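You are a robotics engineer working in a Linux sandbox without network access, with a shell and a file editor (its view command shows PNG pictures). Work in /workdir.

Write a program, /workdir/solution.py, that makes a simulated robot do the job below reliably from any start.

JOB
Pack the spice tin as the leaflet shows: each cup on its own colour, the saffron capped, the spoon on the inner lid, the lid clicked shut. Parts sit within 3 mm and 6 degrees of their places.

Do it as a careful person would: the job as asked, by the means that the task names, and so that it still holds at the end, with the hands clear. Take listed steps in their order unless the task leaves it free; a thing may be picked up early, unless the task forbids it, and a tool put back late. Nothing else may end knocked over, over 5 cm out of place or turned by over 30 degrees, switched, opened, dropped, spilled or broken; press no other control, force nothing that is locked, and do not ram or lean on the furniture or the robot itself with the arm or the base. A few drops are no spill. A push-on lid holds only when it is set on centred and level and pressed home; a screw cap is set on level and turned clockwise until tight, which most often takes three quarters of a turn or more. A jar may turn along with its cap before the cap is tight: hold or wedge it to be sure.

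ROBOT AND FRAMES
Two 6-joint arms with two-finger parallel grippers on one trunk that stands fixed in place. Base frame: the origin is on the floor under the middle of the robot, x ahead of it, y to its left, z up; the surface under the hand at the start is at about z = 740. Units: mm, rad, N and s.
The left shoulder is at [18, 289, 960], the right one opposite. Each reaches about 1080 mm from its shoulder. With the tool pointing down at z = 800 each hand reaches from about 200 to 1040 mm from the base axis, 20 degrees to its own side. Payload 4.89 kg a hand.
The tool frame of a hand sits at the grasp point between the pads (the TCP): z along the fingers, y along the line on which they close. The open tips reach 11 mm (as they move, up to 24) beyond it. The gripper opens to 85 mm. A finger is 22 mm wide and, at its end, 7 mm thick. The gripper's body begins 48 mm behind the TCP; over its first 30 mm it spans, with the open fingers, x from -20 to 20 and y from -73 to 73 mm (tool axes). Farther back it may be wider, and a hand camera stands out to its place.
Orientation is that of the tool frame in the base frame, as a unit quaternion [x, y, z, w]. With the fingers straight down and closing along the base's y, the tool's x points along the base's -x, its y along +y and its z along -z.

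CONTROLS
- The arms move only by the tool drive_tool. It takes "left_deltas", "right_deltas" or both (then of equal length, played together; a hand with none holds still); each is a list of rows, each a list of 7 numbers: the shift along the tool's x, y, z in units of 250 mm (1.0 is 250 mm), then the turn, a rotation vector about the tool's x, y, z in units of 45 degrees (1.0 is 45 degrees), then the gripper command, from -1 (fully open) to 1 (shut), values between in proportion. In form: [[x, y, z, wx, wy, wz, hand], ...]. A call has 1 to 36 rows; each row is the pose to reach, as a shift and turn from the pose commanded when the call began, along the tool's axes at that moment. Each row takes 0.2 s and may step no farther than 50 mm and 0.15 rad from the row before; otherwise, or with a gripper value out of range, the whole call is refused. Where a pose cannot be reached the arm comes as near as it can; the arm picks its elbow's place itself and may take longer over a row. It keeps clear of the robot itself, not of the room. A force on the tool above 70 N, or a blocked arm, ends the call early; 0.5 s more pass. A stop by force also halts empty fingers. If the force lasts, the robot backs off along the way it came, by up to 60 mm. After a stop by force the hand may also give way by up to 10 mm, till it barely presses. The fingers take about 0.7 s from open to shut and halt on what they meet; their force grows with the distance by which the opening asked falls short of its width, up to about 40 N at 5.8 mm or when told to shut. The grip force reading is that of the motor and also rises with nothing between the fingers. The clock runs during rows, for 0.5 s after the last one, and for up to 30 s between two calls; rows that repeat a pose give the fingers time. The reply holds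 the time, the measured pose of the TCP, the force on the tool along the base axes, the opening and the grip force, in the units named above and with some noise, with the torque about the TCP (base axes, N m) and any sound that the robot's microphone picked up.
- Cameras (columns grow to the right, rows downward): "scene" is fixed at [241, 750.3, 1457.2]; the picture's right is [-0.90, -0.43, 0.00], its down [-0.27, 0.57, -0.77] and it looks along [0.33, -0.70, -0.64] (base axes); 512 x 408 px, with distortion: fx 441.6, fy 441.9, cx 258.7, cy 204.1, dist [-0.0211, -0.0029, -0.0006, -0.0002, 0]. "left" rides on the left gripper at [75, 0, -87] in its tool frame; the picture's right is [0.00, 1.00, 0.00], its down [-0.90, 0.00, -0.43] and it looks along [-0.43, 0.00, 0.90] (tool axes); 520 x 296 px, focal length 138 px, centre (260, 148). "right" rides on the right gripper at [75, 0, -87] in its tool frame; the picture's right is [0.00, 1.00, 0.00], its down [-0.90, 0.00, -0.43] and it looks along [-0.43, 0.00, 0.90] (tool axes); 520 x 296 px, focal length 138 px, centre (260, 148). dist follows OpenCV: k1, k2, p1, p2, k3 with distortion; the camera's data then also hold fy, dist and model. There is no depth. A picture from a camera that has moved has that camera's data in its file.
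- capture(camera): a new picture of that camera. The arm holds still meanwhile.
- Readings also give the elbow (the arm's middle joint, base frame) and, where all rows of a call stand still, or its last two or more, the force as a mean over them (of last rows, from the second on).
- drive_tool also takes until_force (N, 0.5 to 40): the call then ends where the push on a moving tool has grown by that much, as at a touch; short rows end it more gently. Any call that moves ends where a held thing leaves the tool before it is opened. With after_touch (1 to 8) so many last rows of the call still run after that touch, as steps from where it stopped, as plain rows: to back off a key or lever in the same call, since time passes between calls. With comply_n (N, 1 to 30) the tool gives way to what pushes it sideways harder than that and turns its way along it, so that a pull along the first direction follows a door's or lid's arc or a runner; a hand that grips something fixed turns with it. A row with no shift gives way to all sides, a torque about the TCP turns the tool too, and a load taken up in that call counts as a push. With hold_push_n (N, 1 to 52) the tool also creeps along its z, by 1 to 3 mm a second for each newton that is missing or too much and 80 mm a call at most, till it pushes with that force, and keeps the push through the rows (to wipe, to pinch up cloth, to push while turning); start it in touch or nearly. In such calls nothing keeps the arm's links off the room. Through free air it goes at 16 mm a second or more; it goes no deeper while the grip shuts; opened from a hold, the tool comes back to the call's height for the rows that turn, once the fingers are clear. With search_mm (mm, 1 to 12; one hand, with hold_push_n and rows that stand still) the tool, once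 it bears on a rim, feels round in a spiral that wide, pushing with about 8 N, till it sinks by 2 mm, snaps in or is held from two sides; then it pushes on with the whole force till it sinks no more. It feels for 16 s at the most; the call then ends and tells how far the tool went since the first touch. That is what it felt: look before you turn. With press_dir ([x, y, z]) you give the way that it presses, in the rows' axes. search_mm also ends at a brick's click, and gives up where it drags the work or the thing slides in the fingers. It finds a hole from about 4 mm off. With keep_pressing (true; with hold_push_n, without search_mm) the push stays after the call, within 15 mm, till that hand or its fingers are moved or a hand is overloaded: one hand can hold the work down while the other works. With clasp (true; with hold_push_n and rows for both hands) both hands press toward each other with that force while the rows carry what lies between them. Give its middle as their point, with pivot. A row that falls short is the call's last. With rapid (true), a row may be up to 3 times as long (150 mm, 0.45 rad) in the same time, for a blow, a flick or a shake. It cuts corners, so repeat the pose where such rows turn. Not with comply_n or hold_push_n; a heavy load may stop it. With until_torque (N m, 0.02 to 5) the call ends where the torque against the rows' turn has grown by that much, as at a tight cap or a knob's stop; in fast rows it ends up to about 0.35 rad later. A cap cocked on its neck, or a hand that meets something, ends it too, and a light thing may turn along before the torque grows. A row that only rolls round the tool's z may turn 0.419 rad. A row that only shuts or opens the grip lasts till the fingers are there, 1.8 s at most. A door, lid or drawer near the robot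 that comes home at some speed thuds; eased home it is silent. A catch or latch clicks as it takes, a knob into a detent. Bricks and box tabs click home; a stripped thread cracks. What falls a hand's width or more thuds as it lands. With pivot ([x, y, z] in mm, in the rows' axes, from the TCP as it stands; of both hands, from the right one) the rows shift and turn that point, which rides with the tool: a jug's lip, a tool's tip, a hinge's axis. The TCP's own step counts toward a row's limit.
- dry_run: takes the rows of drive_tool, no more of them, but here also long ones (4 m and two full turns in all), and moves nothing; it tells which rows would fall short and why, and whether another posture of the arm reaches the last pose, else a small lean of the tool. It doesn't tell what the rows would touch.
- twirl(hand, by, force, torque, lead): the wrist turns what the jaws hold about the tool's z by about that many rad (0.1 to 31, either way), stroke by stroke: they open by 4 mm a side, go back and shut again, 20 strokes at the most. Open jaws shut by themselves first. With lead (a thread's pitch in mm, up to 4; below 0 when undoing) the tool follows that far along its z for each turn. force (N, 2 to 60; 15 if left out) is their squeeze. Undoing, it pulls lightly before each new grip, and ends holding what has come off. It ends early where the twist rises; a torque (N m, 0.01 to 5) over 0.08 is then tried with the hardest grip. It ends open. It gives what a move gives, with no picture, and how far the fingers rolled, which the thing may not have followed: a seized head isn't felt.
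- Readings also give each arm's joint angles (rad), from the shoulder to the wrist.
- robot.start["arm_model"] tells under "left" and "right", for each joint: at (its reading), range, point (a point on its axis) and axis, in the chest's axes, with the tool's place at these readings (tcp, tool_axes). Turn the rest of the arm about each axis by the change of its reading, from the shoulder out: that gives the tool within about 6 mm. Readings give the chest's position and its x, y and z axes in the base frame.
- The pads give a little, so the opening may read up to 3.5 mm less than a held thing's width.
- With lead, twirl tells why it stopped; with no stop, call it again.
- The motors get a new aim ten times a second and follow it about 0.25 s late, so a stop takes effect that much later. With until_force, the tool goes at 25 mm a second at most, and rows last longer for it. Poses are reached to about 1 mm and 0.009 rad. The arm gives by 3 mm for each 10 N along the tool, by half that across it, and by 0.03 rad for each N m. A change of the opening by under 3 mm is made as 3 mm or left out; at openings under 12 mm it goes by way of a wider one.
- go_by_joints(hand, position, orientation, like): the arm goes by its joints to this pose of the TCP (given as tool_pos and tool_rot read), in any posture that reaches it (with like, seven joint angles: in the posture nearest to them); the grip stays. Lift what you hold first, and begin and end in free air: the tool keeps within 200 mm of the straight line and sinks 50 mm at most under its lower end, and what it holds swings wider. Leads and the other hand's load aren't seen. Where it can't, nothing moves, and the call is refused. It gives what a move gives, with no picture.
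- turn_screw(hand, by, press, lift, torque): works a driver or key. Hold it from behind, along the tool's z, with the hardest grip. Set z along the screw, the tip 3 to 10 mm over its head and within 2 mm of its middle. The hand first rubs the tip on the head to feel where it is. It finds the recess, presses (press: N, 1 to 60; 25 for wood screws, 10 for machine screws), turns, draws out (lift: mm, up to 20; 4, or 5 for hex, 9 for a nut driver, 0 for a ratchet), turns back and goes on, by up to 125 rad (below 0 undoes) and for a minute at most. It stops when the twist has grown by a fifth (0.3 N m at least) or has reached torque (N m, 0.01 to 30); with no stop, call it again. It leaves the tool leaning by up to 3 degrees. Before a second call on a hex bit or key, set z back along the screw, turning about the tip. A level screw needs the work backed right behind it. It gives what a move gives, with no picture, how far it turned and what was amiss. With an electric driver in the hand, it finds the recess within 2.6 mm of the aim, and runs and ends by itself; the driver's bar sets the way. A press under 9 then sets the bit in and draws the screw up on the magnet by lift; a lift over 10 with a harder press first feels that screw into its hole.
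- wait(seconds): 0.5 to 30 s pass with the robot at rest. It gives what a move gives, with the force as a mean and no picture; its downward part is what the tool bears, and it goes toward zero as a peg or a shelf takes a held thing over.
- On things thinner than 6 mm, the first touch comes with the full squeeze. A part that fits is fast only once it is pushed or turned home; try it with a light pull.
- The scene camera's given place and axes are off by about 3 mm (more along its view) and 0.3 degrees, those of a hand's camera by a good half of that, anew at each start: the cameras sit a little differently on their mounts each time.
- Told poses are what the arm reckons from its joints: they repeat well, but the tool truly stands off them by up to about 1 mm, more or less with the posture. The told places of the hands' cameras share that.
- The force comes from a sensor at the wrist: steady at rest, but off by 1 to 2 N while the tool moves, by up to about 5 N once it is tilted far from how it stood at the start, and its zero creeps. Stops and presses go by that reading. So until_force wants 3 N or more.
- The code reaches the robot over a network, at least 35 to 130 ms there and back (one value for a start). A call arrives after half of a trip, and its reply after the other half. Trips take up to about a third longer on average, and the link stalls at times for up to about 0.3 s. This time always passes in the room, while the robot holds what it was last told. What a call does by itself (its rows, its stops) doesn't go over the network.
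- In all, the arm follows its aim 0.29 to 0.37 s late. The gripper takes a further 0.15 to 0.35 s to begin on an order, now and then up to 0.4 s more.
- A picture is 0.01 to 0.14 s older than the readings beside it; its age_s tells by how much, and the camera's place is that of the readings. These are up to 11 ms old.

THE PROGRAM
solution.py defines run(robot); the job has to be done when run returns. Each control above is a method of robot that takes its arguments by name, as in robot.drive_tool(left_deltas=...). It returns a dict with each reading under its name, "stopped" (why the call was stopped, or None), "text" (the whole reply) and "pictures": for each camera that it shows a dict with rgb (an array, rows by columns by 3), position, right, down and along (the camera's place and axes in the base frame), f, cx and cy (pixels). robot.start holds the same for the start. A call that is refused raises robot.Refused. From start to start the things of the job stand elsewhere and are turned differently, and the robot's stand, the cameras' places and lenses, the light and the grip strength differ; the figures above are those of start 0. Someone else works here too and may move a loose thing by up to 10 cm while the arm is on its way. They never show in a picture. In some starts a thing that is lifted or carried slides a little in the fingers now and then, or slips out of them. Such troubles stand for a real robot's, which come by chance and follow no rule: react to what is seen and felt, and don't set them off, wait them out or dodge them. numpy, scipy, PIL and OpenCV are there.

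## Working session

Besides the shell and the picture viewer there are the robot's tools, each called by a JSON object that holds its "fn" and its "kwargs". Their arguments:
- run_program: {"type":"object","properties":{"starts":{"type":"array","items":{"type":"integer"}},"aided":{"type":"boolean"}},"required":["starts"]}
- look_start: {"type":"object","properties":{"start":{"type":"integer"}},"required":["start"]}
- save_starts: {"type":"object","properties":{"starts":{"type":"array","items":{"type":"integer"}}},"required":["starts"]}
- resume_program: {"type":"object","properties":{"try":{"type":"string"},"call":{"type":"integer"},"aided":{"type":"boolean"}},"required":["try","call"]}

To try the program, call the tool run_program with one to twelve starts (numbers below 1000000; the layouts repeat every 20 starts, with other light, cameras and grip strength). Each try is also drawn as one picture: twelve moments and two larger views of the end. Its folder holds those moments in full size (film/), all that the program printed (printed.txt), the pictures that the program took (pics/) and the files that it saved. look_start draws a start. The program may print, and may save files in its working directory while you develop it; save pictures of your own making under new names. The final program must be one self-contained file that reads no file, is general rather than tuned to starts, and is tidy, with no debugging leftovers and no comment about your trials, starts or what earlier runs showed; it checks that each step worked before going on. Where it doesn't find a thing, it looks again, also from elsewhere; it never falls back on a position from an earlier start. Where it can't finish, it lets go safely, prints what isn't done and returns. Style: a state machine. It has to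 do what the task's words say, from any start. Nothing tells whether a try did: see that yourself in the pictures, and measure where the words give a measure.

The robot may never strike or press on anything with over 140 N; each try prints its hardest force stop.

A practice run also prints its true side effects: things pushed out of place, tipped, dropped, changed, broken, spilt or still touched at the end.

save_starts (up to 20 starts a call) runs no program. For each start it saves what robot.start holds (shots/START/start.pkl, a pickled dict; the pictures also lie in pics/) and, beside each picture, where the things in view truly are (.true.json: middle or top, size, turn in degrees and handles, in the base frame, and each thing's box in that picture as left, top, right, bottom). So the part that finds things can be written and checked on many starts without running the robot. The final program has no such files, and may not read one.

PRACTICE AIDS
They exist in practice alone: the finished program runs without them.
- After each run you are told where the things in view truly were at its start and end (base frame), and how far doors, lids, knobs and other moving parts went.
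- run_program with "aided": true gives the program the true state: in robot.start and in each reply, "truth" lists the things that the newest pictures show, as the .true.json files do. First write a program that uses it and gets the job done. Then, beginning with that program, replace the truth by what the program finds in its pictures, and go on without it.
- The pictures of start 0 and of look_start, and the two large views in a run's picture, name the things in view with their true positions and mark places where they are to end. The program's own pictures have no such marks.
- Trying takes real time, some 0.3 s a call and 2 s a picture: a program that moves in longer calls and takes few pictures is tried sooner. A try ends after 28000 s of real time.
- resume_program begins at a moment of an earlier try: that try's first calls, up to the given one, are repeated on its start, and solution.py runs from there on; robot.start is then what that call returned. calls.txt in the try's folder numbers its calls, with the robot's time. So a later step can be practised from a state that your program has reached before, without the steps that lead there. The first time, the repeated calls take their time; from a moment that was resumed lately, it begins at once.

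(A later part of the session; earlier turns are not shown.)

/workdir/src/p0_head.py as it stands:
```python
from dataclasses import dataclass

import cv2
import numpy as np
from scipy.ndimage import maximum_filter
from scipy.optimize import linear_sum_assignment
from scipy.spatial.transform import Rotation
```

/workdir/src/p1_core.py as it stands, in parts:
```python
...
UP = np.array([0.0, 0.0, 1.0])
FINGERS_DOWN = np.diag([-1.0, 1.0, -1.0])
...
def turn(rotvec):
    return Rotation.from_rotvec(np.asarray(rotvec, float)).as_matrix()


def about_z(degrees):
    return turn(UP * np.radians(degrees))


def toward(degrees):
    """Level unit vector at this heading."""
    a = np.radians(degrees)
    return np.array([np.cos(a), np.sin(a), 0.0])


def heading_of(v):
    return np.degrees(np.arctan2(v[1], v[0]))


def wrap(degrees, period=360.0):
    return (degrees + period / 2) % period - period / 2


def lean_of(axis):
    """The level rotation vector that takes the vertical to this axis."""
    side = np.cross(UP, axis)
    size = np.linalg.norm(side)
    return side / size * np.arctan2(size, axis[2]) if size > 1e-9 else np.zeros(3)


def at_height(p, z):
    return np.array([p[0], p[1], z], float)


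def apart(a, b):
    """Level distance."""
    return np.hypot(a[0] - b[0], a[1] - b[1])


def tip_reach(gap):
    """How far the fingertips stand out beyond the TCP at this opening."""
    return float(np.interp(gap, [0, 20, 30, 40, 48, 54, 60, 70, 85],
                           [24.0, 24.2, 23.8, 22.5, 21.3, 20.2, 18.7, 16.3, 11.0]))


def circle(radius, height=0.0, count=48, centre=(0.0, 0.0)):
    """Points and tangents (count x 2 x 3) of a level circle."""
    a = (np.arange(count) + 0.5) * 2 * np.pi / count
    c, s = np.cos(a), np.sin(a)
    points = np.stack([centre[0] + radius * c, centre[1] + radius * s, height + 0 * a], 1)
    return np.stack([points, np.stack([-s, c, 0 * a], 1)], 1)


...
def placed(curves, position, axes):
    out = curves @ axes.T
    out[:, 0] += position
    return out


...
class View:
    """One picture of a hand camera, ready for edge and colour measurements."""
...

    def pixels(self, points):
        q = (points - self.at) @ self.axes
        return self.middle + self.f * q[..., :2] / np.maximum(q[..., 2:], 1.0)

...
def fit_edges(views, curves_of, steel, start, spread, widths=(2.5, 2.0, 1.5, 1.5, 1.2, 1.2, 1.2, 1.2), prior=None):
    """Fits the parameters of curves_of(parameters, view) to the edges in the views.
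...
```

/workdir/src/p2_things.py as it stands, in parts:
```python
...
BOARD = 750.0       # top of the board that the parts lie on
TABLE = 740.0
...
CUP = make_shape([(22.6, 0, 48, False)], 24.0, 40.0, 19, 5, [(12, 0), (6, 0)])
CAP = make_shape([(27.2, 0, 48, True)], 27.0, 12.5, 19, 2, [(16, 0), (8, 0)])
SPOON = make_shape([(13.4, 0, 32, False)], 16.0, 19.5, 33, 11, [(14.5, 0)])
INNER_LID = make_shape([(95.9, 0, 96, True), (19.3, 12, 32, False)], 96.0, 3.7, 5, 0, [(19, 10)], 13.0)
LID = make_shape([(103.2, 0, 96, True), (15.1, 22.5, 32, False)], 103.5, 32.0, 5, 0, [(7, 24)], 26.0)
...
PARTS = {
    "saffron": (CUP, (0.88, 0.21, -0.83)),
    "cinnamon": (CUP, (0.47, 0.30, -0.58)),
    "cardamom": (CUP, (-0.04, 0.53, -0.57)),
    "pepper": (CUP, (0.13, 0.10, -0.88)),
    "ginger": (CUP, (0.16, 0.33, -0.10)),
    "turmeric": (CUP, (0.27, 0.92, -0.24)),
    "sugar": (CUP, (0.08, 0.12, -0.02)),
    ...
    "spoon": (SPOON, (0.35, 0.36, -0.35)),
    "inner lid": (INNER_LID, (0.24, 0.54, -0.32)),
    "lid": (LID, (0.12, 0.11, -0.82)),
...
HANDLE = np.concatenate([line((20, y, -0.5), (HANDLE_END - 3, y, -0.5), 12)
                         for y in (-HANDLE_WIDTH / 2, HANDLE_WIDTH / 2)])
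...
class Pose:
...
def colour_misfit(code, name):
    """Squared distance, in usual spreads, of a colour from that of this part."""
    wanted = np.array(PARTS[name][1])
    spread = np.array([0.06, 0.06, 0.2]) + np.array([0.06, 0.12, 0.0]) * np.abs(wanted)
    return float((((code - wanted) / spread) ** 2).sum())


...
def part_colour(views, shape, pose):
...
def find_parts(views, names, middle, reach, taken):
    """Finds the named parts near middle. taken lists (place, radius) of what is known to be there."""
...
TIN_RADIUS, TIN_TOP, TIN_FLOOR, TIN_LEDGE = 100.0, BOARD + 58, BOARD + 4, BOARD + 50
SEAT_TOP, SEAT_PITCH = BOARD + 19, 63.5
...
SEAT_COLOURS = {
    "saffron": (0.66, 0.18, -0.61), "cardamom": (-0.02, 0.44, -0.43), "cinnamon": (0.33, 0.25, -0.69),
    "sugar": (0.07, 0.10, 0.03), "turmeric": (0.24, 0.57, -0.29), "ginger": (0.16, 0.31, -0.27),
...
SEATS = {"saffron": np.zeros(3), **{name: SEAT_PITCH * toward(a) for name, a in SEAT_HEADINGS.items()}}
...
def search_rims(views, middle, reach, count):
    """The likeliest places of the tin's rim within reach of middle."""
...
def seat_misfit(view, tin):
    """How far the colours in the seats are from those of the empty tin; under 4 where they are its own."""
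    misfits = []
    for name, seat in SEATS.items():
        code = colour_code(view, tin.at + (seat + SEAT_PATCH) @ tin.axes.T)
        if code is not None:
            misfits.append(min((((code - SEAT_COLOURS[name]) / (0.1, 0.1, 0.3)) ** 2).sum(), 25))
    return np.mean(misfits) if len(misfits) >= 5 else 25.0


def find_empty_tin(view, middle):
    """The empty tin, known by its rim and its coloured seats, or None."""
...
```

```bash
cd /workdir && python3 - <<'E'
s=open('src/p2_things.py').read()
a=s.index('    "saffron": (0.66'); b=s.index('}\nSEATS')
s=s[:a]+'''    "saffron": (0.75, 0.18, -0.70), "cardamom": (-0.03, 0.49, -0.50), "cinnamon": (0.40, 0.29, -0.80),
    "sugar": (0.06, 0.10, 0.02), "turmeric": (0.26, 0.60, -0.29), "ginger": (0.17, 0.32, -0.30),
    "pepper": (0.17, 0.17, -1.30),
'''+s[b:]
s=s.replace("/ (0.1, 0.1, 0.3))","/ (0.1, 0.1, 0.35))")
open('src/p2_things.py','w').write(s)
s=open('src/p1_core.py').read()
s=s.replace('''    def pixels(self, points):''','''    def hide(self, points):
        """Leaves out the part of the picture that the convex hull of these points covers."""
        cover = np.zeros(self.clear.shape, np.uint8)
        cv2.fillConvexPoly(cover, cv2.convexHull(np.round(self.pixels(points)).astype(np.int32)), 1)
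        free = 1 - cv2.dilate(cover, np.ones((5, 5), np.uint8))
        self.clear = self.clear * free
        self.flow = self.flow * free[..., None]

    def pixels(self, points):''')
open('src/p1_core.py','w').write(s)
open('src/p0_head.py','w').write('''"""Packs the spice tin as its leaflet shows, by sight (the hand cameras) and touch."""

from dataclasses import dataclass
from enum import Enum, auto

import cv2
import numpy as np
from scipy.ndimage import maximum_filter
from scipy.optimize import linear_sum_assignment
from scipy.spatial.transform import Rotation

''')
E
cat > src/p3_hand.py <<'E'
# ------------------------------------------------------------------ the hands

WIDE = 85.0         # the gripper's full opening
REACH = 906.0       # how far from its base axis an arm works with the fingers down
WRIST_RANGE = 165.0


class Trouble(Exception):
    """A step did not work out; the message says how."""


def tool_axes(yaw, lean=(0.0, 0.0, 0.0)):
    """The tool's axes with the fingers down, turned by yaw and then leant by a rotation vector."""
    return turn(lean) @ about_z(yaw) @ FINGERS_DOWN


class Hand:
    """One arm with its gripper and camera; aim, yaw and lean are the pose last commanded."""

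    def __init__(self, robot, name):
        self.robot, self.name = robot, name
        self.side = 1 if name == "left" else -1
        self.base = np.array(robot.start["chest position"]) + robot.start["arm_model"][name]["point"][0]
        self.mount = np.zeros(6)
        self.opening, self.yaw = WIDE, 0.0
        self.read(robot.start)
        self.aim_as_measured()

    def read(self, reply):
        self.at = np.array(reply[self.name + "_tool_pos"], float)
        self.axes = Rotation.from_quat(reply[self.name + "_tool_rot"]).as_matrix()
        self.gap = float(reply[self.name + "_finger_gap"])
        self.stopped = reply["stopped"]
        self.heard = [row for row in reply["text"].splitlines() if row.startswith("heard")]

    def aim_as_measured(self):
        self.aim = self.at.copy()
        self.lean = lean_of(-self.axes[:, 2])
        self.yaw += wrap(heading_of(-(turn(-self.lean) @ self.axes)[:, 0]) - self.yaw)

    def middle_yaw(self, at):
        """The yaw at which the wrist is in the middle of its range there."""
        offset = np.degrees(np.arcsin(min(133 / apart(at, self.base), 1)))
        return heading_of(at - self.base) + self.side * offset

    def can_turn(self, at, yaw):
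        return abs(yaw - self.middle_yaw(at)) < WRIST_RANGE

    def reaches(self, at):
        return 250 < apart(at, self.base) < REACH

    def drive(self, poses, **options):
        """Runs one call through these poses (place, yaw, lean); tells whether it ran to its end."""
        axes = tool_axes(self.yaw, self.lean)
        grip = float(np.clip(1 - 2 * self.opening / WIDE, -1, 1))
        rows = [[*((at - self.aim) @ axes / 250).tolist(),
                 *(Rotation.from_matrix(axes.T @ tool_axes(yaw, lean)).as_rotvec() * 4 / np.pi).tolist(), grip]
                for at, yaw, lean in poses]
        self.read(self.robot.drive_tool(**{self.name + "_deltas": rows}, **options))
        self.aim, self.yaw, self.lean = poses[-1]
        if np.abs(self.axes - tool_axes(self.yaw, self.lean)).max() > 0.02:
            self.aim_as_measured()
        elif self.stopped or np.linalg.norm(self.at - self.aim) > 1.2:
            self.aim = self.at.copy()
        return not self.stopped

    def move(self, at=None, yaw=None, lean=None, step=45.0, **options):
        """Moves straight to a pose, step mm a row; tells whether it got there unstopped."""
        start = np.array([*self.aim, self.yaw, *self.lean])
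        end = np.array([*(self.aim if at is None else at), self.yaw if yaw is None else yaw,
                        *(self.lean if lean is None else lean)], float)
        way = end - start
        angle = np.radians(abs(way[3])) + np.linalg.norm(way[4:])
        count = max(1, int(np.ceil(max(np.linalg.norm(way[:3]) / step, angle / 0.135))))
        path = [start + way * k / count for k in range(1, count + 1)] + [end] * (not options)
        rows_per_call = 21 if angle > 2.8 else 36
        return all(self.drive([(x[:3], x[3], x[4:]) for x in path[i:i + rows_per_call]], **options)
                   for i in range(0, len(path), rows_per_call))

    def go(self, at=None, yaw=None, lean=None, step=45.0, within=5.0):
        """Moves through free air and corrects until the tool is within so many mm of the place."""
        at = self.aim if at is None else at
        target = at
        for _ in range(3):
            if not self.move(target, yaw, lean, step):
                raise Trouble(f"the {self.name} hand was stopped: {self.stopped}")
            if np.linalg.norm(self.at - at) <= within:
                return
            target = self.aim + 0.7 * (at - self.at)
        if np.linalg.norm(self.at - at) > 5:
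            raise Trouble(f"the {self.name} hand does not reach its aim")

    def rise(self, z, step=45.0):
        if self.aim[2] < z - 1:
            self.go(at_height(self.aim, z), step=step)

    def travel(self, at, yaw, over, step=45.0):
        """Goes to an upright pose by a way on which the TCP stays at the height over or higher."""
        self.rise(over, step)
        self.go(at_height(at, max(at[2], over)), yaw, np.zeros(3), step)
        if at[2] < over - 1:
            self.go(at, step=step)

    def feel(self, at, step, force):
        """Moves until a touch; tells whether there was one."""
        return not self.move(at, step=step, until_force=force)

    def press(self, force, rows=8):
        self.drive([(self.aim, self.yaw, self.lean)] * rows, hold_push_n=force)
        self.aim = self.at.copy()

    def set_opening(self, opening):
        if opening != self.opening:
            self.opening = opening
            self.drive([(self.aim, self.yaw, self.lean)])

    def look(self):
        return View(self.robot.capture(camera=self.name)["pictures"][self.name], self.gap, self.mount)

    def look_around(self, at, over, turns=(-110, 0, 110)):
        """Pictures from above a place, with the camera on different sides of it."""
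        yaws = [self.middle_yaw(at) + a for a in turns]
        if abs(yaws[-1] - self.yaw) < abs(yaws[0] - self.yaw):
            yaws.reverse()
        self.travel(at, yaws[0], over)
        views = [self.look()]
        for yaw in yaws[1:]:
            self.go(at, yaw)
            views.append(self.look())
        return views


# ------------------------------------------------------------------ grips

@dataclass(frozen=True)
class Grip:
    width: float            # of the part between the pads
    openings: tuple         # to come down with, the widest first
    release: float
    height: float           # of the TCP over the part's top edge
    along: float = 0.0      # how far out on the handle


GRIPS = {
    CUP: Grip(48.0, (68.0, 61.0, 55.0), 54.0, 1.3),
    CAP: Grip(53.3, (70.0, 64.0, 59.0), 64.0, 10.0),
    INNER_LID: Grip(40.6, (62.0,), 52.0, 24.0),
    SPOON: Grip(10.0, (26.0, 20.0), 20.0, 16.5, 35.0),
    LID: Grip(29.5, (52.0,), 46.0, 30.0),
}


def grip_place(shape, pose):
    grip = GRIPS[shape]
    return pose.at + pose.axes @ (grip.along, 0, grip.height)


def bulk(shape, pose):
    """Upright tubes (x, y, inner radius, outer radius, top) that enclose a part."""
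    lean = np.sin(np.radians(pose.tilt))
    tubes = [(pose.at - pose.axis * shape.height / 2, shape.radius + lean * shape.height / 2,
              pose.at[2] + lean * shape.radius)]
    if shape.crown:
        tubes.append((pose.at, GRIPS[shape].width / 2, pose.at[2] + shape.crown))
    if shape is SPOON:
        tubes += [(pose.at + pose.axes[:, 0] * out, 9.0, pose.at[2] + 3) for out in (26, 38, 50)]
    return [(at[0], at[1], -np.inf, radius, top) for at, radius, top in tubes]


def tin_bulk(tin):
    x, y = tin.at[:2]
    return [(x, y, TIN_RADIUS - 4, TIN_RADIUS, TIN_TOP), (x, y, -np.inf, TIN_RADIUS, SEAT_TOP - 3)]


def gripper_points(gap):
    """Points on the outside of the gripper, in the tool frame."""
    inner, tip = gap / 2, tip_reach(gap)
    half = [(x, inner + y, tip - up) for x in (-11, 0, 11)
            for y, up in ((0, 0), (7, 0), (8, 20), (9, 34), (17, 38))]
    half += [(x, y, z) for x in (-20, 0, 20) for y, z in ((inner * 0.6 + 48, -45), (40, -48), (73, -60))]
    half += [(x, 25, -68) for x in (55, 95)]
    return np.array(half + [(x, -y, z) for x, y, z in half], float)


def clearance(at, axes, gaps, tubes):
    """The least room that the gripper has on its way along its axis to this pose."""
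    points = np.concatenate([gripper_points(gap) - (0, 0, back) for gap in gaps for back in (0, 20, 40)])
    points = at + points @ axes.T
    x, y, inner, outer, top = np.array(tubes, float).T[:, :, None]
    r = np.hypot(points[:, 0] - x, points[:, 1] - y)
    room = np.maximum(np.maximum(r - outer, inner - r), points[:, 2] - top).min()
    return float(min(room, 3 * (points[:, 2].min() - TABLE)))


def plan_grip(hand, shape, pose, tubes):
    """The yaw and the opening with which to take a part, or Trouble if the fingers have no room."""
    grip, at, lean = GRIPS[shape], grip_place(shape, pose), lean_of(pose.axis)
    yaws = [wrap(pose.yaw), wrap(pose.yaw + 180)] if shape is SPOON else range(-90, 91, 10)
    options = []
    for yaw in yaws:
        if hand.can_turn(at, yaw):
            axes = tool_axes(yaw, lean)
            # A tilt across the pads is put right by them; a tilt along them is not.
            skew = abs(np.degrees(lean @ toward(yaw + 90)))
            for opening in grip.openings:
                room = clearance(at, axes, (opening, grip.width), tubes)
                slack = (opening - grip.width) / 2
                if room > 0.5:
                    value = min(room, slack, 8) + 0.1 * min(room, 15) - 0.004 * abs(yaw) - 0.05 * skew
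                    options.append((value, yaw, opening))
    if not options:
        raise Trouble("the fingers have no room beside it")
    return max(options)[1:]


@dataclass
class Load:
    """A held part: the middle of its top edge and its axes, in the tool frame."""
    shape: Shape
    at: np.ndarray
    axes: np.ndarray

    def pose(self, hand):
        axes = hand.axes @ self.axes
        return Pose(hand.at + hand.axes @ self.at, axes[:, 2], heading_of(axes[:, 0]))

    def tool_pose(self, at, yaw):
        """The place, yaw and lean of the tool that hold the part upright at a place."""
        lean = -lean_of(tool_axes(yaw) @ self.axes[:, 2])
        return at - tool_axes(yaw, lean) @ self.at, yaw, lean

    def hull(self, hand):
        pose = self.pose(hand)
        rings = [circle(self.shape.radius + 1, z, 24) for z in (0, -self.shape.height)]
        return placed(np.concatenate(rings + [HANDLE] * (self.shape is SPOON)), pose.at, pose.axes)[:, 0]


def fit_load(view, load):
    """Finds from a picture how a part now sits between the pads; gives that and the support."""
    edge, steel = load.shape.edge, np.zeros(len(load.shape.edge), bool)
    if load.shape is SPOON:
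        edge, steel = np.concatenate([edge, HANDLE]), np.zeros(len(edge) + len(HANDLE), bool)

    def moved(x):
        """Shifted, rolled about the tool's x and pitched about the line between the pads."""
        swing = turn([x[3], x[4], 0])
        pivot = np.array([0.0, 0.0, GRIPS[load.shape].height])
        return Load(load.shape, pivot + swing @ (load.at - pivot) + x[:3], swing @ load.axes)

    def curves_of(x, _):
        now = moved(x)
        return placed(edge, view.tool_at + view.tool_axes @ now.at, view.tool_axes @ now.axes)

    guesses = [np.array([dx, 0, dz, 0, np.radians(pitch)])
               for dx in range(-10, 11, 2) for dz in range(-2, 13, 2) for pitch in range(-12, 13, 4)]
    support = view.support(np.array([curves_of(x, view) for x in guesses]))[0]
    start = guesses[int(np.argmax(support - 0.006 * np.linalg.norm(guesses * np.array([1, 1, 1, 1, 30]), axis=1)))]
    x = fit_edges([view], curves_of, steel, start, [2, 0.3, 2, 0.1 if load.shape is SPOON else 0.01, 0.05])
    return moved(x), float(view.support(curves_of(x, view))[0])


E
cat > src/p4_job.py <<'E'
# ------------------------------------------------------------------ the job

ORDER = ("saffron", "cap", "cinnamon", "cardamom", "pepper", "ginger", "turmeric", "sugar",
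         "inner lid", "spoon", "lid")
# For each shape: the height of its top edge when home, and how far above that it can first catch.
HOME = {
    CUP: (TIN_FLOOR + CUP.height, 16.0),
    CAP: (TIN_FLOOR + CUP.height + 2.5, 11.0),
    INNER_LID: (TIN_LEDGE + INNER_LID.height, 9.0),
    SPOON: (TIN_LEDGE + INNER_LID.height + SPOON.height, 14.0),
    LID: (TIN_TOP + 20.0, 13.0),
}
TRAVEL = TIN_TOP + 62       # TCP height at which an empty hand passes over everything
TRIES = 6                   # for each part


class State(Enum):
    FIND_TIN = auto()
    SURVEY = auto()
    CHOOSE = auto()
    LOCATE = auto()
    PICK = auto()
    CARRY = auto()
    SEAT = auto()
    VERIFY = auto()
    RECOVER = auto()
    FINISH = auto()
    END = auto()


class Packer:
    def __init__(self, robot):
        self.robot = robot
        self.hands = [Hand(robot, "left"), Hand(robot, "right")]
        self.hand = self.hands[0]
        self.tin = None
        self.loose = {}         # where the parts lie that are not packed yet
        self.packed = {}        # the places of the others, from the middle of the tin's rim
        self.name = "tin"       # what is being worked on
        self.load = None
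        self.failures = 0

    def run(self):
        handlers = {
            State.FIND_TIN: self.find_tin, State.SURVEY: self.survey, State.CHOOSE: self.choose,
            State.LOCATE: self.locate, State.PICK: self.pick, State.CARRY: self.carry, State.SEAT: self.seat,
            State.VERIFY: self.verify, State.RECOVER: self.recover, State.FINISH: self.finish,
        }
        state = State.FIND_TIN
        while state is not State.END:
            try:
                state = handlers[state]()
            except (Trouble, self.robot.Refused) as trouble:
                print(f"{self.name}: {trouble}")
                self.failures += 1
                state = State.END if state is State.FINISH else State.RECOVER
                if self.failures > TRIES + 3 and state is not State.END:
                    state = State.FINISH
        missing = [name for name in ORDER if name not in self.packed]
        print("Not done: " + ", ".join(missing) if missing else "The tin is packed and shut.")

    # -------------------------------------------------------------- what is where

    @property
    def shape(self):
        return PARTS[self.name][0]

    def empty_seats(self):
        return [] if "inner lid" in self.packed else [name for name in SEATS if name not in self.packed]

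    def goal(self, name):
        """The pose of a part when it is home."""
        offset = self.tin.axes @ SEATS[name] if name in SEATS else np.zeros(3)
        beneath = {"cap": "saffron", "spoon": "inner lid"}.get(name)
        if beneath in self.packed:
            offset = self.packed[beneath]
        # Seen from the tin's label, the spoon's handle points to the right.
        return Pose(at_height(self.tin.at + offset, HOME[PARTS[name][0]][0]), UP, self.tin.yaw - 90)

    def obstacles(self):
        """Everything known on the board but the part being worked on."""
        tubes = tin_bulk(self.tin)
        for name in ORDER:
            if name in self.packed:
                tubes += bulk(PARTS[name][0], self.goal(name))
            elif name in self.loose and name != self.name:
                tubes += bulk(PARTS[name][0], self.loose[name])
        return tubes

    def use(self, hand):
        """Makes this the working hand and takes the other one out of its way."""
        for other in self.hands:
            if other is not hand:
                self.park(other)
        self.hand = hand

    def park(self, hand):
        place = np.array([400.0, 480.0 * hand.side, 980.0])
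        if np.linalg.norm(hand.aim - place) > 10:
            hand.travel(place, 0.0, TRAVEL + 40)

    def measure_tin(self, turns=(-110, 0, 110)):
        """Measures the tin anew from straight above it, also if it has been moved; gives the views."""
        for _ in range(4):
            over = self.free_height()
            views = self.hand.look_around(at_height(self.tin.at, over), over, turns)
            for view in views if self.load else ():
                view.hide(self.load.hull(self.hand) - self.hand.at + view.tool_at)
            start = Pose(search_rims(views, self.tin.at, 120, 1)[0], UP, self.tin.yaw)
            tin = fit_tin(views, start, self.empty_seats(), 0.5 if apart(start.at, self.tin.at) < 5 else 4)
            centred = apart(tin.at, self.tin.at) < 15
            if tin.score > 0.35:
                self.tin = tin
                if centred:
                    return views
        raise Trouble("the tin is not to be seen where it was")

    def free_height(self):
        """The TCP height at which the hand, with what it holds, passes over the tin."""
        top = TIN_TOP + (17 if "spoon" in self.packed else 9 if "inner lid" in self.packed else 0)
        if self.load is None:
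            return top + 42
        return top + 14 + self.load.at[2] + self.shape.height

    # -------------------------------------------------------------- states

    def find_tin(self):
        """Looks for the tin, then lets each hand measure it and with it its own camera's mount."""
        left, right = self.hands
        for hand, x, y in ((left, 560, 10), (left, 480, 200), (right, 480, -200), (right, 640, -60),
                           (left, 620, 330), (right, 620, -330), (left, 400, 40)):
            self.use(hand)
            hand.travel(np.array([x, y, 980.0]), 0.0, 980)
            self.tin = find_empty_tin(hand.look(), hand.at + (60, 0, 0))
            if self.tin is not None and self.calibrate(hand) and self.calibrate(right if hand is left else left):
                return State.SURVEY
        self.tin = None
        raise Trouble("it is not to be seen")

    def calibrate(self, hand):
        self.use(hand)
        hand.mount = np.zeros(6)
        for _ in range(3):
            hand.travel(at_height(self.tin.at - (40, 0, 0), TIN_TOP + 92), 0.0, TRAVEL)
            views = [hand.look()]
            self.tin = find_empty_tin(views[0], self.tin.at) or self.tin
            views += hand.look_around(at_height(self.tin.at, TIN_TOP + 42), TIN_TOP + 42, (-120, 0, 120))
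            tin, mount = calibrate(views, self.tin)
            if tin.score > 0.35 and seat_misfit(views[0], tin) < 5:
                self.tin, hand.mount = tin, mount
                return True
        return False

    def survey(self):
        """Looks over the whole board for the parts that are not packed yet."""
        shift = 40 * toward(100 * self.failures) if self.failures else np.zeros(3)
        views = []
        for hand in sorted(self.hands, key=lambda hand: hand is not self.hand):
            self.use(hand)
            for x, y in ((55, 125), (-85, 125), (-85, 370), (55, 370)):
                hand.travel(at_height(self.tin.at + shift + (x, y * hand.side, 0), 920), 0.0, TRAVEL)
                views.append(hand.look())
        wanted = [name for name in ORDER if name not in self.packed]
        self.loose = find_parts(views, wanted, self.tin.at[:2] - (30, 0), (260, 560), [(self.tin.at, TIN_RADIUS)])
        return State.CHOOSE

    def choose(self):
        """Takes the leaflet's next part, and the hand that best reaches both it and its place."""
        self.name = next((name for name in ORDER if name not in self.packed), None)
        if self.name is None:
            return State.FINISH
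        if self.name not in self.loose:
            raise Trouble("it is not to be seen")
        ends = self.loose[self.name].at, self.goal(self.name).at

        def strain(hand):
            return max(apart(at, hand.base) for at in ends) - 25 * (hand is self.hand)

        self.use(min(self.hands, key=strain))
        if self.shape in (INNER_LID, LID):
            self.measure_tin()      # a held lid hides the tin
        return State.LOCATE

    def locate(self):
        """Measures the part from straight above it, and with it the parts round it."""
        hand, shape = self.hand, self.shape
        for _ in range(4):
            place = self.loose[self.name].at
            over = max(BOARD + 85, BOARD + shape.height + shape.crown + 45)
            views = hand.look_around(at_height(place, over), TRAVEL)
            near = [name for name, pose in self.loose.items() if apart(pose.at, place) < 110]
            far = [(pose.at, PARTS[name][0].radius) for name, pose in self.loose.items() if name not in near]
            found = find_parts(views, near, place, (130, 130), far + [(self.tin.at, TIN_RADIUS)])
            self.loose.update(found)
            if self.name not in found:
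                continue
            pose = fit_part(views, shape, found[self.name])
            if pose.score < 0.28 or apart(pose.at, place) > 15:
                continue
            if shape is CUP:
                code = part_colour(views, shape, pose)
                spice = min((name for name in self.loose if name in SEATS), key=lambda n: colour_misfit(code, n))
                if spice != self.name:
                    self.loose[self.name], self.loose[spice] = self.loose[spice], pose
                    return State.CHOOSE
            if pose.tilt < shape.lean / 3:
                pose.axis = UP
            self.loose[self.name] = pose
            return State.PICK
        del self.loose[self.name]
        raise Trouble("it is not where it was seen")

    def pick(self):
        hand, shape, pose = self.hand, self.shape, self.loose[self.name]
        grip, at = GRIPS[shape], grip_place(shape, pose)
        yaw, opening = plan_grip(hand, shape, pose, self.obstacles())
        hand.opening = opening
        hand.go(at + 45 * pose.axis, yaw, lean_of(pose.axis), within=1.0)
        last = fit_part([hand.look()], shape, pose)
        if last.score < 0.25 or apart(last.at, pose.at) > 3:
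            raise Trouble("it has been moved")
        if hand.feel(at, 4.0, 5.0):
            raise Trouble("the fingers met something on their way down")
        hand.go(at, within=0.6)
        hand.set_opening(0.0)
        if abs(hand.gap - grip.width) > 3:
            raise Trouble("the fingers did not shut on it")
        held_at = (pose.at - hand.at) @ hand.axes * (1, 0, 1)
        facing = np.sign(toward(pose.yaw) @ toward(yaw)) if shape is SPOON else 1.0
        self.load = Load(shape, held_at, FINGERS_DOWN @ about_z(90 - 90 * facing))
        hand.rise(self.free_height(), step=20.0)
        self.check_grip()
        return State.CARRY

    def check_grip(self):
        if abs(self.hand.gap - GRIPS[self.shape].width) > 3:
            raise Trouble("it has slipped from the fingers")

    def check_load(self):
        """Looks at the held part and notes how it sits; gives the view, with the part left out."""
        self.check_grip()
        view = self.hand.look()
        load, support = fit_load(view, self.load)
        if support > 0.25:
            self.load = load
        view.hide(self.load.hull(self.hand))
        return view

    def placing_yaw(self, goal):
        hand, grip = self.hand, GRIPS[self.shape]
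        if self.shape is SPOON:
            yaw = wrap(goal.yaw - heading_of(tool_axes(0) @ self.load.axes[:, 0]))
            if not hand.can_turn(goal.at, yaw):
                raise Trouble("the wrist cannot turn its handle the right way")
            return yaw
        at, tubes = grip_place(self.shape, goal), self.obstacles()
        return max(range(-90, 91, 5), key=lambda yaw: (
            min(clearance(at, tool_axes(yaw), (grip.release,), tubes), 8) - 0.002 * abs(yaw)))

    def carry(self):
        """Brings the part over its place and checks there how it is held and where the tin is."""
        hand, goal = self.hand, self.goal(self.name)
        at, yaw, _ = self.load.tool_pose(goal.at, self.placing_yaw(goal))
        hand.travel(at_height(at, self.free_height()), yaw, self.free_height(), step=30.0)
        view = self.check_load()
        if self.shape not in (INNER_LID, LID):
            tin = fit_tin([view], self.tin, self.empty_seats())
            if tin.score < 0.3 or apart(tin.at, self.tin.at) > 3:
                self.measure_tin()
                return State.CARRY
            self.tin = tin
        return State.SEAT

    def seat(self):
        """Lowers the part by touch, feeling round for its place if it lands on an edge, and lets go."""
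        hand, shape, goal = self.hand, self.shape, self.goal(self.name)
        home, yaw, lean = self.load.tool_pose(goal.at, hand.yaw)
        catch = HOME[shape][1]
        hand.go(at_height(home, hand.aim[2]), yaw, lean)
        if hand.feel(home + UP * (catch + 4), 5.0, 4.0):
            raise Trouble("it met something above its place")
        shifts = [np.zeros(3)] + [r * toward(a) for r in (1.5, 3.0) for a in range(0, 360, 60)]
        for shift in shifts:
            hand.go(home + shift + UP * (catch + 4), within=0.5)
            hand.feel(home + shift - UP * 5, 1.0 if shape is LID else 2.0, 3.5)
            self.check_grip()
            if hand.at[2] - home[2] < catch / 2:
                break
            hand.go(at_height(hand.aim, home[2] + catch + 4))
        else:
            raise Trouble("it does not go into its place")
        if shape in (CAP, LID):
            self.press_home()
        hand.set_opening(GRIPS[shape].release)
        self.load = None
        self.loose[self.name] = goal
        hand.rise(max(self.free_height(), home[2] + 45))
        return State.VERIFY

    def press_home(self):
        for force in (14, 22, 32, 45):
            self.hand.press(force)
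            if self.hand.heard:
                return
        raise Trouble("it does not click shut")

    def verify(self):
        """Checks by sight that the part is in its place."""
        hand, shape = self.hand, self.shape
        hand.opening = WIDE
        views = hand.look_around(hand.aim, hand.aim[2], (-60, 60))
        if shape is not LID:
            tin = fit_tin(views, self.tin, [name for name in self.empty_seats() if name != self.name])
            if tin.score > 0.3:
                self.tin = tin
        goal = self.goal(self.name)
        pose = fit_part(views, shape, goal)
        if pose.score < 0.15 or np.linalg.norm(pose.at - goal.at) > 3 or pose.tilt > 6:
            raise Trouble("it does not sit in its place")
        self.packed[self.name] = pose.at - self.tin.at
        del self.loose[self.name]
        self.failures = 0
        return State.CHOOSE

    def recover(self):
        """Frees the hand, and chooses how to go on."""
        hand = self.hand
        if self.load is not None and abs(hand.gap - GRIPS[self.shape].width) <= 3:
            self.put_back()
        self.load = None
        hand.set_opening(max(hand.opening, min(hand.gap + 8, WIDE)))
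        hand.go(hand.aim - hand.axes[:, 2] * max(TRAVEL - hand.aim[2], 0) / 2)
        hand.rise(TRAVEL)
        hand.set_opening(WIDE)
        if self.failures > TRIES:
            return State.FINISH
        if self.tin is None:
            return State.FIND_TIN
        return State.CHOOSE if self.name in self.loose else State.SURVEY

    def put_back(self):
        """Sets the held part down where it was taken from."""
        hand, place = self.hand, self.loose[self.name].at
        over = self.free_height()
        hand.travel(at_height(place, over), hand.yaw, over, step=30.0)
        hand.feel(at_height(place, TABLE + self.shape.height + self.load.at[2] - 3), 3.0, 4.0)
        hand.set_opening(GRIPS[self.shape].release)

    def finish(self):
        for hand in self.hands:
            self.park(hand)
        return State.END


def run(robot):
    Packer(robot).run()
E
cat > tmp/debug.py <<'E'


# ================================================================== DEBUG (not part of the final program)
import pickle as _pk, time as _tm
np.set_printoptions(precision=1, suppress=True, linewidth=200)
_T = {}; _LOG = []; _P = [None]
_NAME = {'cap': 'small cup lid', 'spoon': 'spice spoon', 'inner lid': 'flat inner lid', 'lid': 'spice tin lid', 'tin': 'spice tin'}
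def _true(name):
    t = _T.get(_NAME.get(name, name + ' cup'))
    if t is None: return None
    c = np.array(t['centre'], float)
    if name == 'spoon': c = c - 20 * toward(t['yaw'])
    return c, t['tilt'], t['yaw'], t['foot_top_z']
def _ts(name):
    t = _true(name)
    return '' if t is None else 'TRUE %s tilt %s yaw %s z %s' % t
def _look(self):
    r = self.robot.capture(camera=self.name)
    for t in r.get('truth') or []: _T[t['name']] = t
    p = _P[0]
    _LOG.append(dict(state=_ST[0], name=p.name, hand=self.name, pic=r['pictures'][self.name], gap=self.gap, mount=self.mount, truth=dict(_T),
                     tin=None if p.tin is None else (p.tin.at, p.tin.yaw), load=None if p.load is None else (p.load.at, p.load.axes),
                     loose={n: (q.at, q.axis, q.yaw) for n, q in p.loose.items()}, packed=dict(p.packed), at=self.at, axes=self.axes))
    return View(r['pictures'][self.name], self.gap, self.mount)
Hand.look = _look
_read = Hand.read
_N = [0]; _ST = ['']
def _read2(self, reply):
    _read(self, reply); _N[0] += 1
    self.f = np.array(reply[self.name + '_ft_force']); self.tq = np.array(reply[self.name + '_wrist_torque']); self.t = reply['t']
    if self.stopped or self.heard: print('    ! call %d' % (_N[0] + len(_LOG) - 2), self.at, 'F', self.f, 'Tq', (self.tq * 1000).round(), 'gap', self.gap, (self.stopped or '')[:70].replace('the force on the tool changed by as much as was asked', 'touch'), self.heard)
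Hand.read = _read2
_press = Hand.press
def _press2(self, *a, **k):
    r = _press(self, *a, **k); print('    press', a, self.at, 'F', self.f, 'Tq', (self.tq * 1000).round()); return r
Hand.press = _press2
def _fmt(p): return '%s tilt %.1f yaw %.1f sc %.2f' % (p.at, p.tilt, p.yaw, p.score)
_fl = fit_load
def fit_load(view, load):
    r = _fl(view, load); l = r[0]
    print('    load', load.at, '->', l.at, 'axis', np.degrees(l.axes[:2, 2]), 'sup %.2f' % r[1], 'seen at', l.pose(_P[0].hand).at, _ts(_P[0].name)); return r
_ft = fit_tin
def fit_tin(views, tin, *a):
    r = _ft(views, tin, *a); print('    tin(%d)' % len(views), _fmt(r), 'd', (r.at - tin.at)[:2], _ts('tin')[:32]); return r
_fp = fit_part
def fit_part(views, shape, pose):
    r = _fp(views, shape, pose)
    if _ST[0] in ('pick', 'verify'): print('    fit', _fmt(r), 'd', r.at - pose.at, _ts(_P[0].name))
    return r
def _wrap(n):
    f = getattr(Packer, n)
    def g(self):
        _P[0] = self; _ST[0] = n; t0 = _tm.process_time()
        if n == 'locate': print('== %s (%s) call %d t=%.0f pic %d' % (self.name, self.hand.name, _N[0] + len(_LOG) - 2, self.hand.t, len(_LOG)))
        if n == 'seat': print('    seat call %d' % (_N[0] + len(_LOG) - 2))
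        r = f(self)
        if n == 'find_tin': print('tin', _fmt(self.tin), _ts('tin'), [h.mount[:3] for h in self.hands])
        if n == 'survey': print('survey', {k: '%s %.2f' % (v.at, v.score) for k, v in self.loose.items()})
        if n == 'locate' and r is State.PICK: print('    located', _fmt(self.loose[self.name]), _ts(self.name))
        return r
    setattr(Packer, n, g)
for _n in ('find_tin', 'survey', 'choose', 'locate', 'pick', 'carry', 'seat', 'verify', 'recover', 'finish'): _wrap(_n)
def run(robot):
    import sys, io
    out = sys.stdout; f = open('debug.txt', 'w')
    class Tee:
        def write(s, x):
            f.write(x); f.flush()
            s.buf = getattr(s, 'buf', '') + x
            while '\n' in s.buf:
                l, s.buf = s.buf.split('\n', 1)
                if not l.startswith(('    ', '==', 'tin ', 'survey')): out.write(l + '\n')
        def flush(s): out.flush()
    sys.stdout = Tee()
    try:
        Packer(robot).run()
    finally:
        sys.stdout = out; f.close()
        _pk.dump(_LOG, open('log.pkl', 'wb'))
E
cat > build.sh <<'E'
#!/bin/bash
cd /workdir
python3 - "$@" <<'P'
import sys,glob
parts=[open(f).read().strip('\n') for f in sorted(glob.glob('src/p*.py'))]
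s=parts[0]+'\n\n'+'\n\n\n'.join(parts[1:])+'\n'
for extra in sys.argv[1:]: s+=open(f'tmp/{extra}.py').read()
open('solution.py','w').write(s)
P
python3 -c "import solution" && wc -l solution.py
E
chmod +x build.sh; ./build.sh debug
```

```text
1219 solution.py
```

{"fn": "run_program", "kwargs": {"starts": [4], "aided": true}}

```text
start 4: the program ran to its end; ended at 300 s after 190 calls; force stops 0; side effects: st saffron on the floor; picture: runs/007_start4/film.png
truly, at the start (base frame, mm): turmeric cup middle [380.0, -194.0, 770.0], turned -23.0 degrees; ginger cup middle [401.0, 463.0, 770.0], turned -142.0 degrees; pepper cup middle [354.0, 17.0, 770.0], turned -106.0 degrees; cardamom cup middle [359.0, 373.0, 770.0], turned -147.0 degrees; cinnamon cup middle [477.0, -230.0, 770.0], turned 44.0 degrees; sugar cup middle [670.0, 180.0, 770.0], turned -83.0 degrees; saffron cup middle [334.0, 95.0, 766.0], turned -33.0 degrees; flat inner lid middle [631.0, -276.0, 758.0], turned 95.0 degrees; spice spoon middle [375.0, -44.0, 760.0], turned 177.0 degrees; small cup lid middle [670.0, -60.0, 756.0], turned 90.0 degrees; spice tin lid middle [593.0, 412.0, 779.0], turned 35.0 degrees; spice tin middle [540.0, 60.0, 779.0], turned -90.0 degrees; spice board middle [535.0, 60.0, 745.0], turned -90.0 degrees; spice tin leaflet middle [863.0, 98.0, 873.0], turned -94.0 degrees
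truly, at the end (base frame, mm): turmeric cup middle [380.0, -194.0, 770.0], turned -23.0 degrees; ginger cup middle [401.0, 463.0, 770.0], turned -142.0 degrees; pepper cup middle [354.0, 17.0, 770.0], turned -106.0 degrees; cardamom cup middle [359.0, 373.0, 770.0], turned -147.0 degrees; cinnamon cup middle [477.0, -230.0, 770.0], turned 44.0 degrees; sugar cup middle [670.0, 180.0, 770.0], turned -83.0 degrees; flat inner lid middle [631.0, -276.0, 758.0], turned 95.0 degrees; spice spoon middle [375.0, -44.0, 760.0], turned 177.0 degrees; small cup lid middle [670.0, -60.0, 756.0], turned 90.0 degrees; spice tin lid middle [593.0, 412.0, 779.0], turned 35.0 degrees; wiper cage middle [570.0, -750.0, 775.0], turned -90.0 degrees
saffron: the left hand was stopped: stopped in row 5 (left hand): the held thing left the tool; the commanded pose is now the measured one
saffron: it is not where it was seen
saffron: it is not to be seen
saffron: it is not to be seen
saffron: it is not to be seen
saffron: it is not to be seen
saffron: it is not to be seen
Not done: saffron, cap, cinnamon, cardamom, pepper, ginger, turmeric, sugar, inner lid, spoon, lid
```

```bash
cd /workdir && cut -c1-260 runs/007_start4/debug.txt | head -20; sed -n 36,60p runs/007_start4/calls.txt | cut -c1-250
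```

```text
tin [540.   59.7 808. ] tilt 0.0 yaw 0.2 sc 0.77 TRUE [540.  60. 779.] tilt 0 yaw -90.0 z [750.0, 808.0] [array([-0.2,  1.2, -3.7]), array([-0.1,  0.3, -2.7])]
survey {'lid': '[592.2 411.9 781.5] 0.74', 'inner lid': '[ 631.6 -276.6  753.4] 0.59', 'saffron': '[327.4  94.6 784.9] 0.82', 'cap': '[670.1 -60.3 762.2] 0.52', 'cinnamon': '[ 477.7 -230.5  789.6] 0.91', 'cardamom': '[358.5 372.2 788.9] 0.84', 'pepper': '[354.
== saffron (left) call 48 t=82 pic 21
    located [326.5  94.9 785. ] tilt 17.4 yaw 1.4 sc 0.84 TRUE [334.  95. 766.] tilt 17 yaw -33.0 z [737.0, 795.0]
    fit [327.5  96.9 781.3] tilt 18.8 yaw 1.5 sc 0.93 d [ 1.   2.  -3.7] TRUE [334.  95. 766.] tilt 17 yaw -33.0 z [737.0, 795.0]
    ! call 62 [326.1  94.5 863.7] F [ 0.3 -0.2 -0.1] Tq [40.  0. 30.] gap 35.5 stopped in row 5 (left hand): the held thing left the tool; the comman []
saffron: the left hand was stopped: stopped in row 5 (left hand): the held thing left the tool; the commanded pose is now the measured one
    ! call 63 [326.2  94.5 863.6] F [ 0.2 -0.2 -0.5] Tq [ 30. -40.  30.] gap 43.9  ['heard: thud, thud, thud']
== saffron (left) call 66 t=121 pic 25
saffron: it is not where it was seen
survey {'lid': '[591.4 411.7 781.9] 0.71', 'inner lid': '[ 631.8 -276.5  753. ] 0.53', 'cap': '[670.1 -60.2 761.8] 0.48', 'cinnamon': '[ 478.  -230.4  789.3] 0.90', 'cardamom': '[358.4 372.8 788.9] 0.83', 'pepper': '[354.5  16.2 789.8] 0.88', 'ginger': '[400.7
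saffron: it is not to be seen
survey {'lid': '[592.1 411.4 781.2] 0.73', 'inner lid': '[ 631.4 -276.6  753.5] 0.60', 'cap': '[669.9 -60.3 761.9] 0.54', 'cinnamon': '[ 477.5 -230.4  789.5] 0.92', 'cardamom': '[357.8 372.2 788.1] 0.83', 'pepper': '[354.2  16.3 789.9] 0.90', 'ginger': '[400.5
saffron: it is not to be seen
survey {'lid': '[592.1 411.8 781.7] 0.75', 'inner lid': '[ 631.6 -276.4  753.4] 0.59', 'cap': '[670.2 -60.2 762.1] 0.57', 'cinnamon': '[ 477.6 -230.4  789.7] 0.91', 'cardamom': '[358.3 371.7 788.5] 0.85', 'pepper': '[354.5  16.4 790.1] 0.88', 'ginger': '[400.2
saffron: it is not to be seen
survey {'lid': '[592.  411.8 781.6] 0.75', 'inner lid': '[ 631.7 -276.6  753. ] 0.56', 'cap': '[669.5 -60.3 761.5] 0.49', 'cinnamon': '[ 477.9 -230.7  789.5] 0.91', 'cardamom': '[358.7 372.5 789.2] 0.85', 'pepper': '[354.7  16.2 789.6] 0.87', 'ginger': '[399.7
saffron: it is not to be seen
survey {'lid': '[591.6 411.1 781.5] 0.72', 'inner lid': '[ 631.6 -276.5  753.4] 0.56', 'cap': '[669.7 -60.2 762.6] 0.51', 'cinnamon': '[ 477.8 -230.4  789.5] 0.91', 'cardamom': '[358.4 372.4 788.9] 0.81', 'pepper': '[354.3  16.4 789.9] 0.89', 'ginger': '[399.9
saffron: it is not to be seen
36 70.0 s drive_tool
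37 70.0 s capture
38 71.8 s drive_tool
39 71.9 s capture
40 74.0 s drive_tool
41 76.6 s drive_tool
42 76.7 s capture
43 78.4 s drive_tool
44 78.5 s capture
45 80.6 s drive_tool
46 80.7 s capture
47 82.5 s drive_tool
48 82.5 s capture
49 90.5 s drive_tool
50 91.6 s drive_tool
51 91.7 s capture
52 95.7 s drive_tool
53 95.7 s capture
54 99.7 s drive_tool
55 99.8 s capture
56 104.9 s drive_tool
57 107.8 s drive_tool
58 107.9 s capture
59 111.1 s drive_tool
60 112.2 s drive_tool
```

View /workdir/runs/007_start4/film.png

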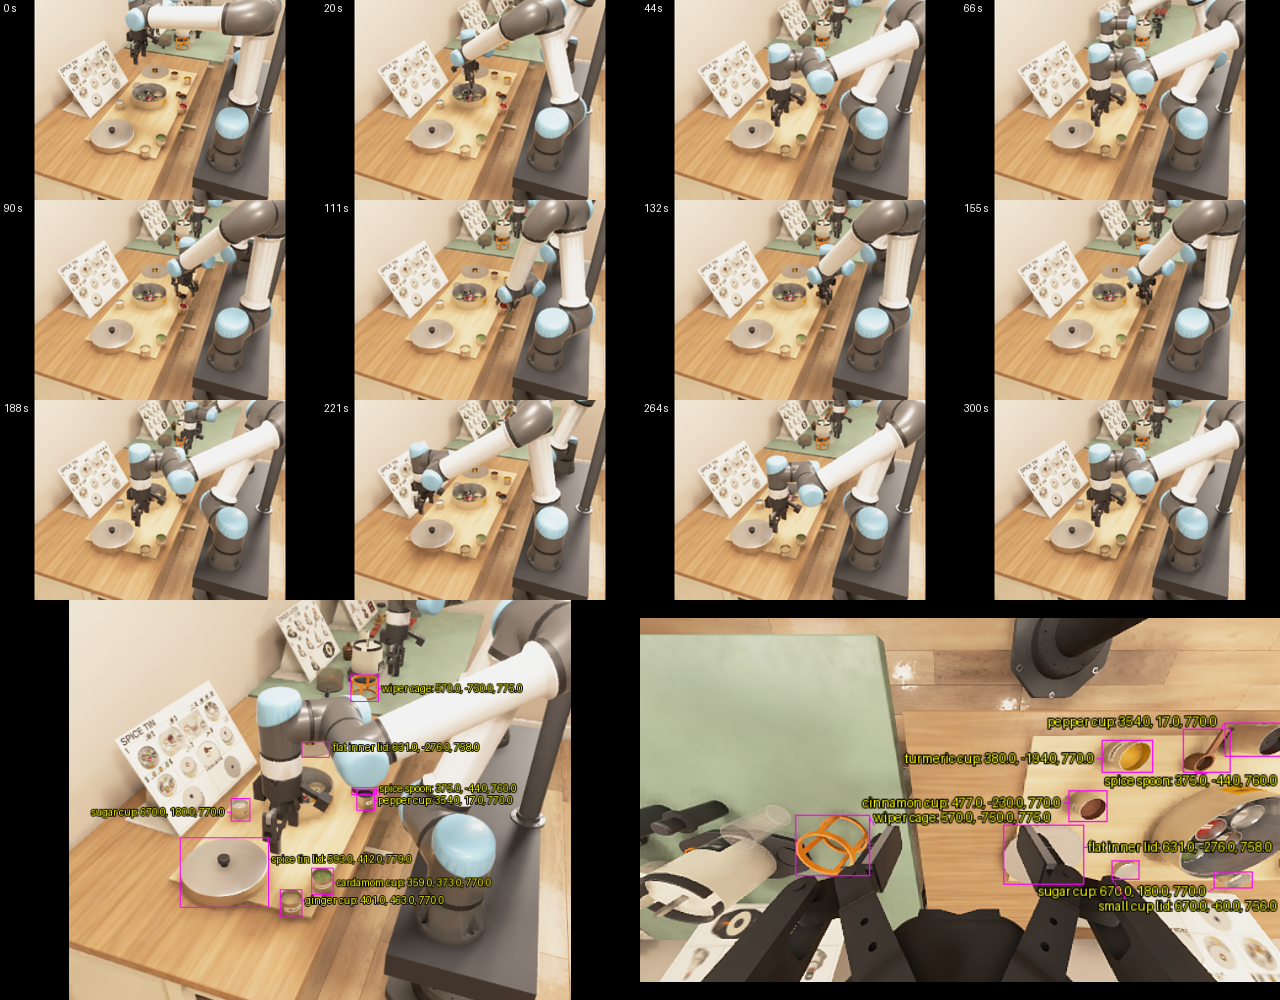

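{"fn": "run_program", "kwargs": {"starts": [1,7], "aided": true}}

```text
start 1: the program ran to its end; ended at 505 s after 320 calls; force stops 0; side effects: none; picture: runs/008_start1/film.png
truly, at the start (base frame, mm): turmeric cup middle [529.0, -397.0, 770.0], turned 140.0 degrees; ginger cup middle [537.0, 155.0, 770.0], turned -27.0 degrees; pepper cup middle [590.0, -156.0, 770.0], turned -134.0 degrees; cardamom cup middle [574.0, 396.0, 770.0], turned -176.0 degrees; cinnamon cup middle [534.0, -279.0, 770.0], turned 171.0 degrees; sugar cup middle [629.0, 161.0, 770.0], turned -7.0 degrees; saffron cup middle [482.0, 378.0, 766.0], turned 24.0 degrees; flat inner lid middle [747.0, -345.0, 758.0], turned 163.0 degrees; spice spoon middle [519.0, -3.0, 760.0], turned 104.0 degrees; small cup lid middle [820.0, -110.0, 756.0], turned 90.0 degrees; spice tin lid middle [782.0, 388.0, 778.0], turned 120.0 degrees; spice tin middle [690.0, 10.0, 779.0], turned -90.0 degrees; spice board middle [685.0, 10.0, 745.0], turned -90.0 degrees
truly, at the end (base frame, mm): turmeric cup middle [529.0, -397.0, 770.0], turned 140.0 degrees; ginger cup middle [537.0, 155.0, 770.0], turned -27.0 degrees; pepper cup middle [590.0, -156.0, 770.0], turned -133.0 degrees; cardamom cup middle [574.0, 396.0, 770.0], turned -176.0 degrees; cinnamon cup middle [534.0, -279.0, 770.0], turned 171.0 degrees; sugar cup middle [629.0, 161.0, 770.0], turned -7.0 degrees; saffron cup middle [690.0, 9.0, 774.0], turned -68.0 degrees; flat inner lid middle [747.0, -345.0, 758.0], turned 163.0 degrees; spice spoon middle [519.0, -3.0, 760.0], turned 104.0 degrees; small cup lid middle [690.0, 9.0, 790.0], turned 170.0 degrees; spice tin lid middle [782.0, 388.0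, 778.0], turned 120.0 degrees
cap: it does not sit in its place
cap: it is not where it was seen
cap: it is not where it was seen
cap: it is not where it was seen
cap: it is not where it was seen
cap: it is not to be seen
cap: it is not to be seen
Not done: cap, cinnamon, cardamom, pepper, ginger, turmeric, sugar, inner lid, spoon, lid

start 7: the program ran to its end; ended at 547 s after 352 calls; force stops 0; side effects: none; picture: runs/008_start7/film.png
truly, at the start (base frame, mm): turmeric cup middle [437.0, -28.0, 770.0], turned -141.0 degrees; ginger cup middle [474.0, 134.0, 770.0], turned -95.0 degrees; pepper cup middle [387.0, -240.0, 766.0], turned 161.0 degrees; cardamom cup middle [386.0, 135.0, 766.0], turned -107.0 degrees; cinnamon cup middle [429.0, -338.0, 770.0], turned -86.0 degrees; sugar cup middle [720.0, 80.0, 770.0], turned -83.0 degrees; saffron cup middle [458.0, 339.0, 770.0], turned 123.0 degrees; flat inner lid middle [665.0, -343.0, 758.0], turned 3.0 degrees; spice spoon middle [426.0, 59.0, 760.0], turned -26.0 degrees; small cup lid middle [720.0, -160.0, 756.0], turned 90.0 degrees; spice tin lid middle [640.0, 245.0, 779.0], turned 90.0 degrees; spice tin leaflet middle [910.0, 65.0, 873.0], turned -90.0 degrees; spice tin middle [590.0, -40.0, 779.0], turned -90.0 degrees
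truly, at the end (base frame, mm): turmeric cup middle [437.0, -28.0, 770.0], turned -141.0 degrees; ginger cup middle [474.0, 134.0, 770.0], turned -95.0 degrees; pepper cup middle [387.0, -240.0, 766.0], turned 161.0 degrees; cardamom cup middle [385.0, 135.0, 766.0], turned -107.0 degrees; cinnamon cup middle [429.0, -338.0, 770.0], turned -86.0 degrees; sugar cup middle [720.0, 80.0, 770.0], turned -83.0 degrees; saffron cup middle [590.0, -40.0, 774.0], turned 123.0 degrees; flat inner lid middle [665.0, -343.0, 758.0], turned 3.0 degrees; spice spoon middle [426.0, 59.0, 760.0], turned -26.0 degrees; small cup lid middle [590.0, -40.0, 790.0], turned -10.0 degrees; spice tin lid middle [640.0, 245.0, 779.0], turned 90.0 degrees
cap: it does not go into its place
cap: it does not sit in its place
cap: it is not where it was seen
cap: it is not to be seen
cap: it is not where it was seen
cap: it is not to be seen
cap: it is not where it was seen
Not done: cap, cinnamon, cardamom, pepper, ginger, turmeric, sugar, inner lid, spoon, lid
```

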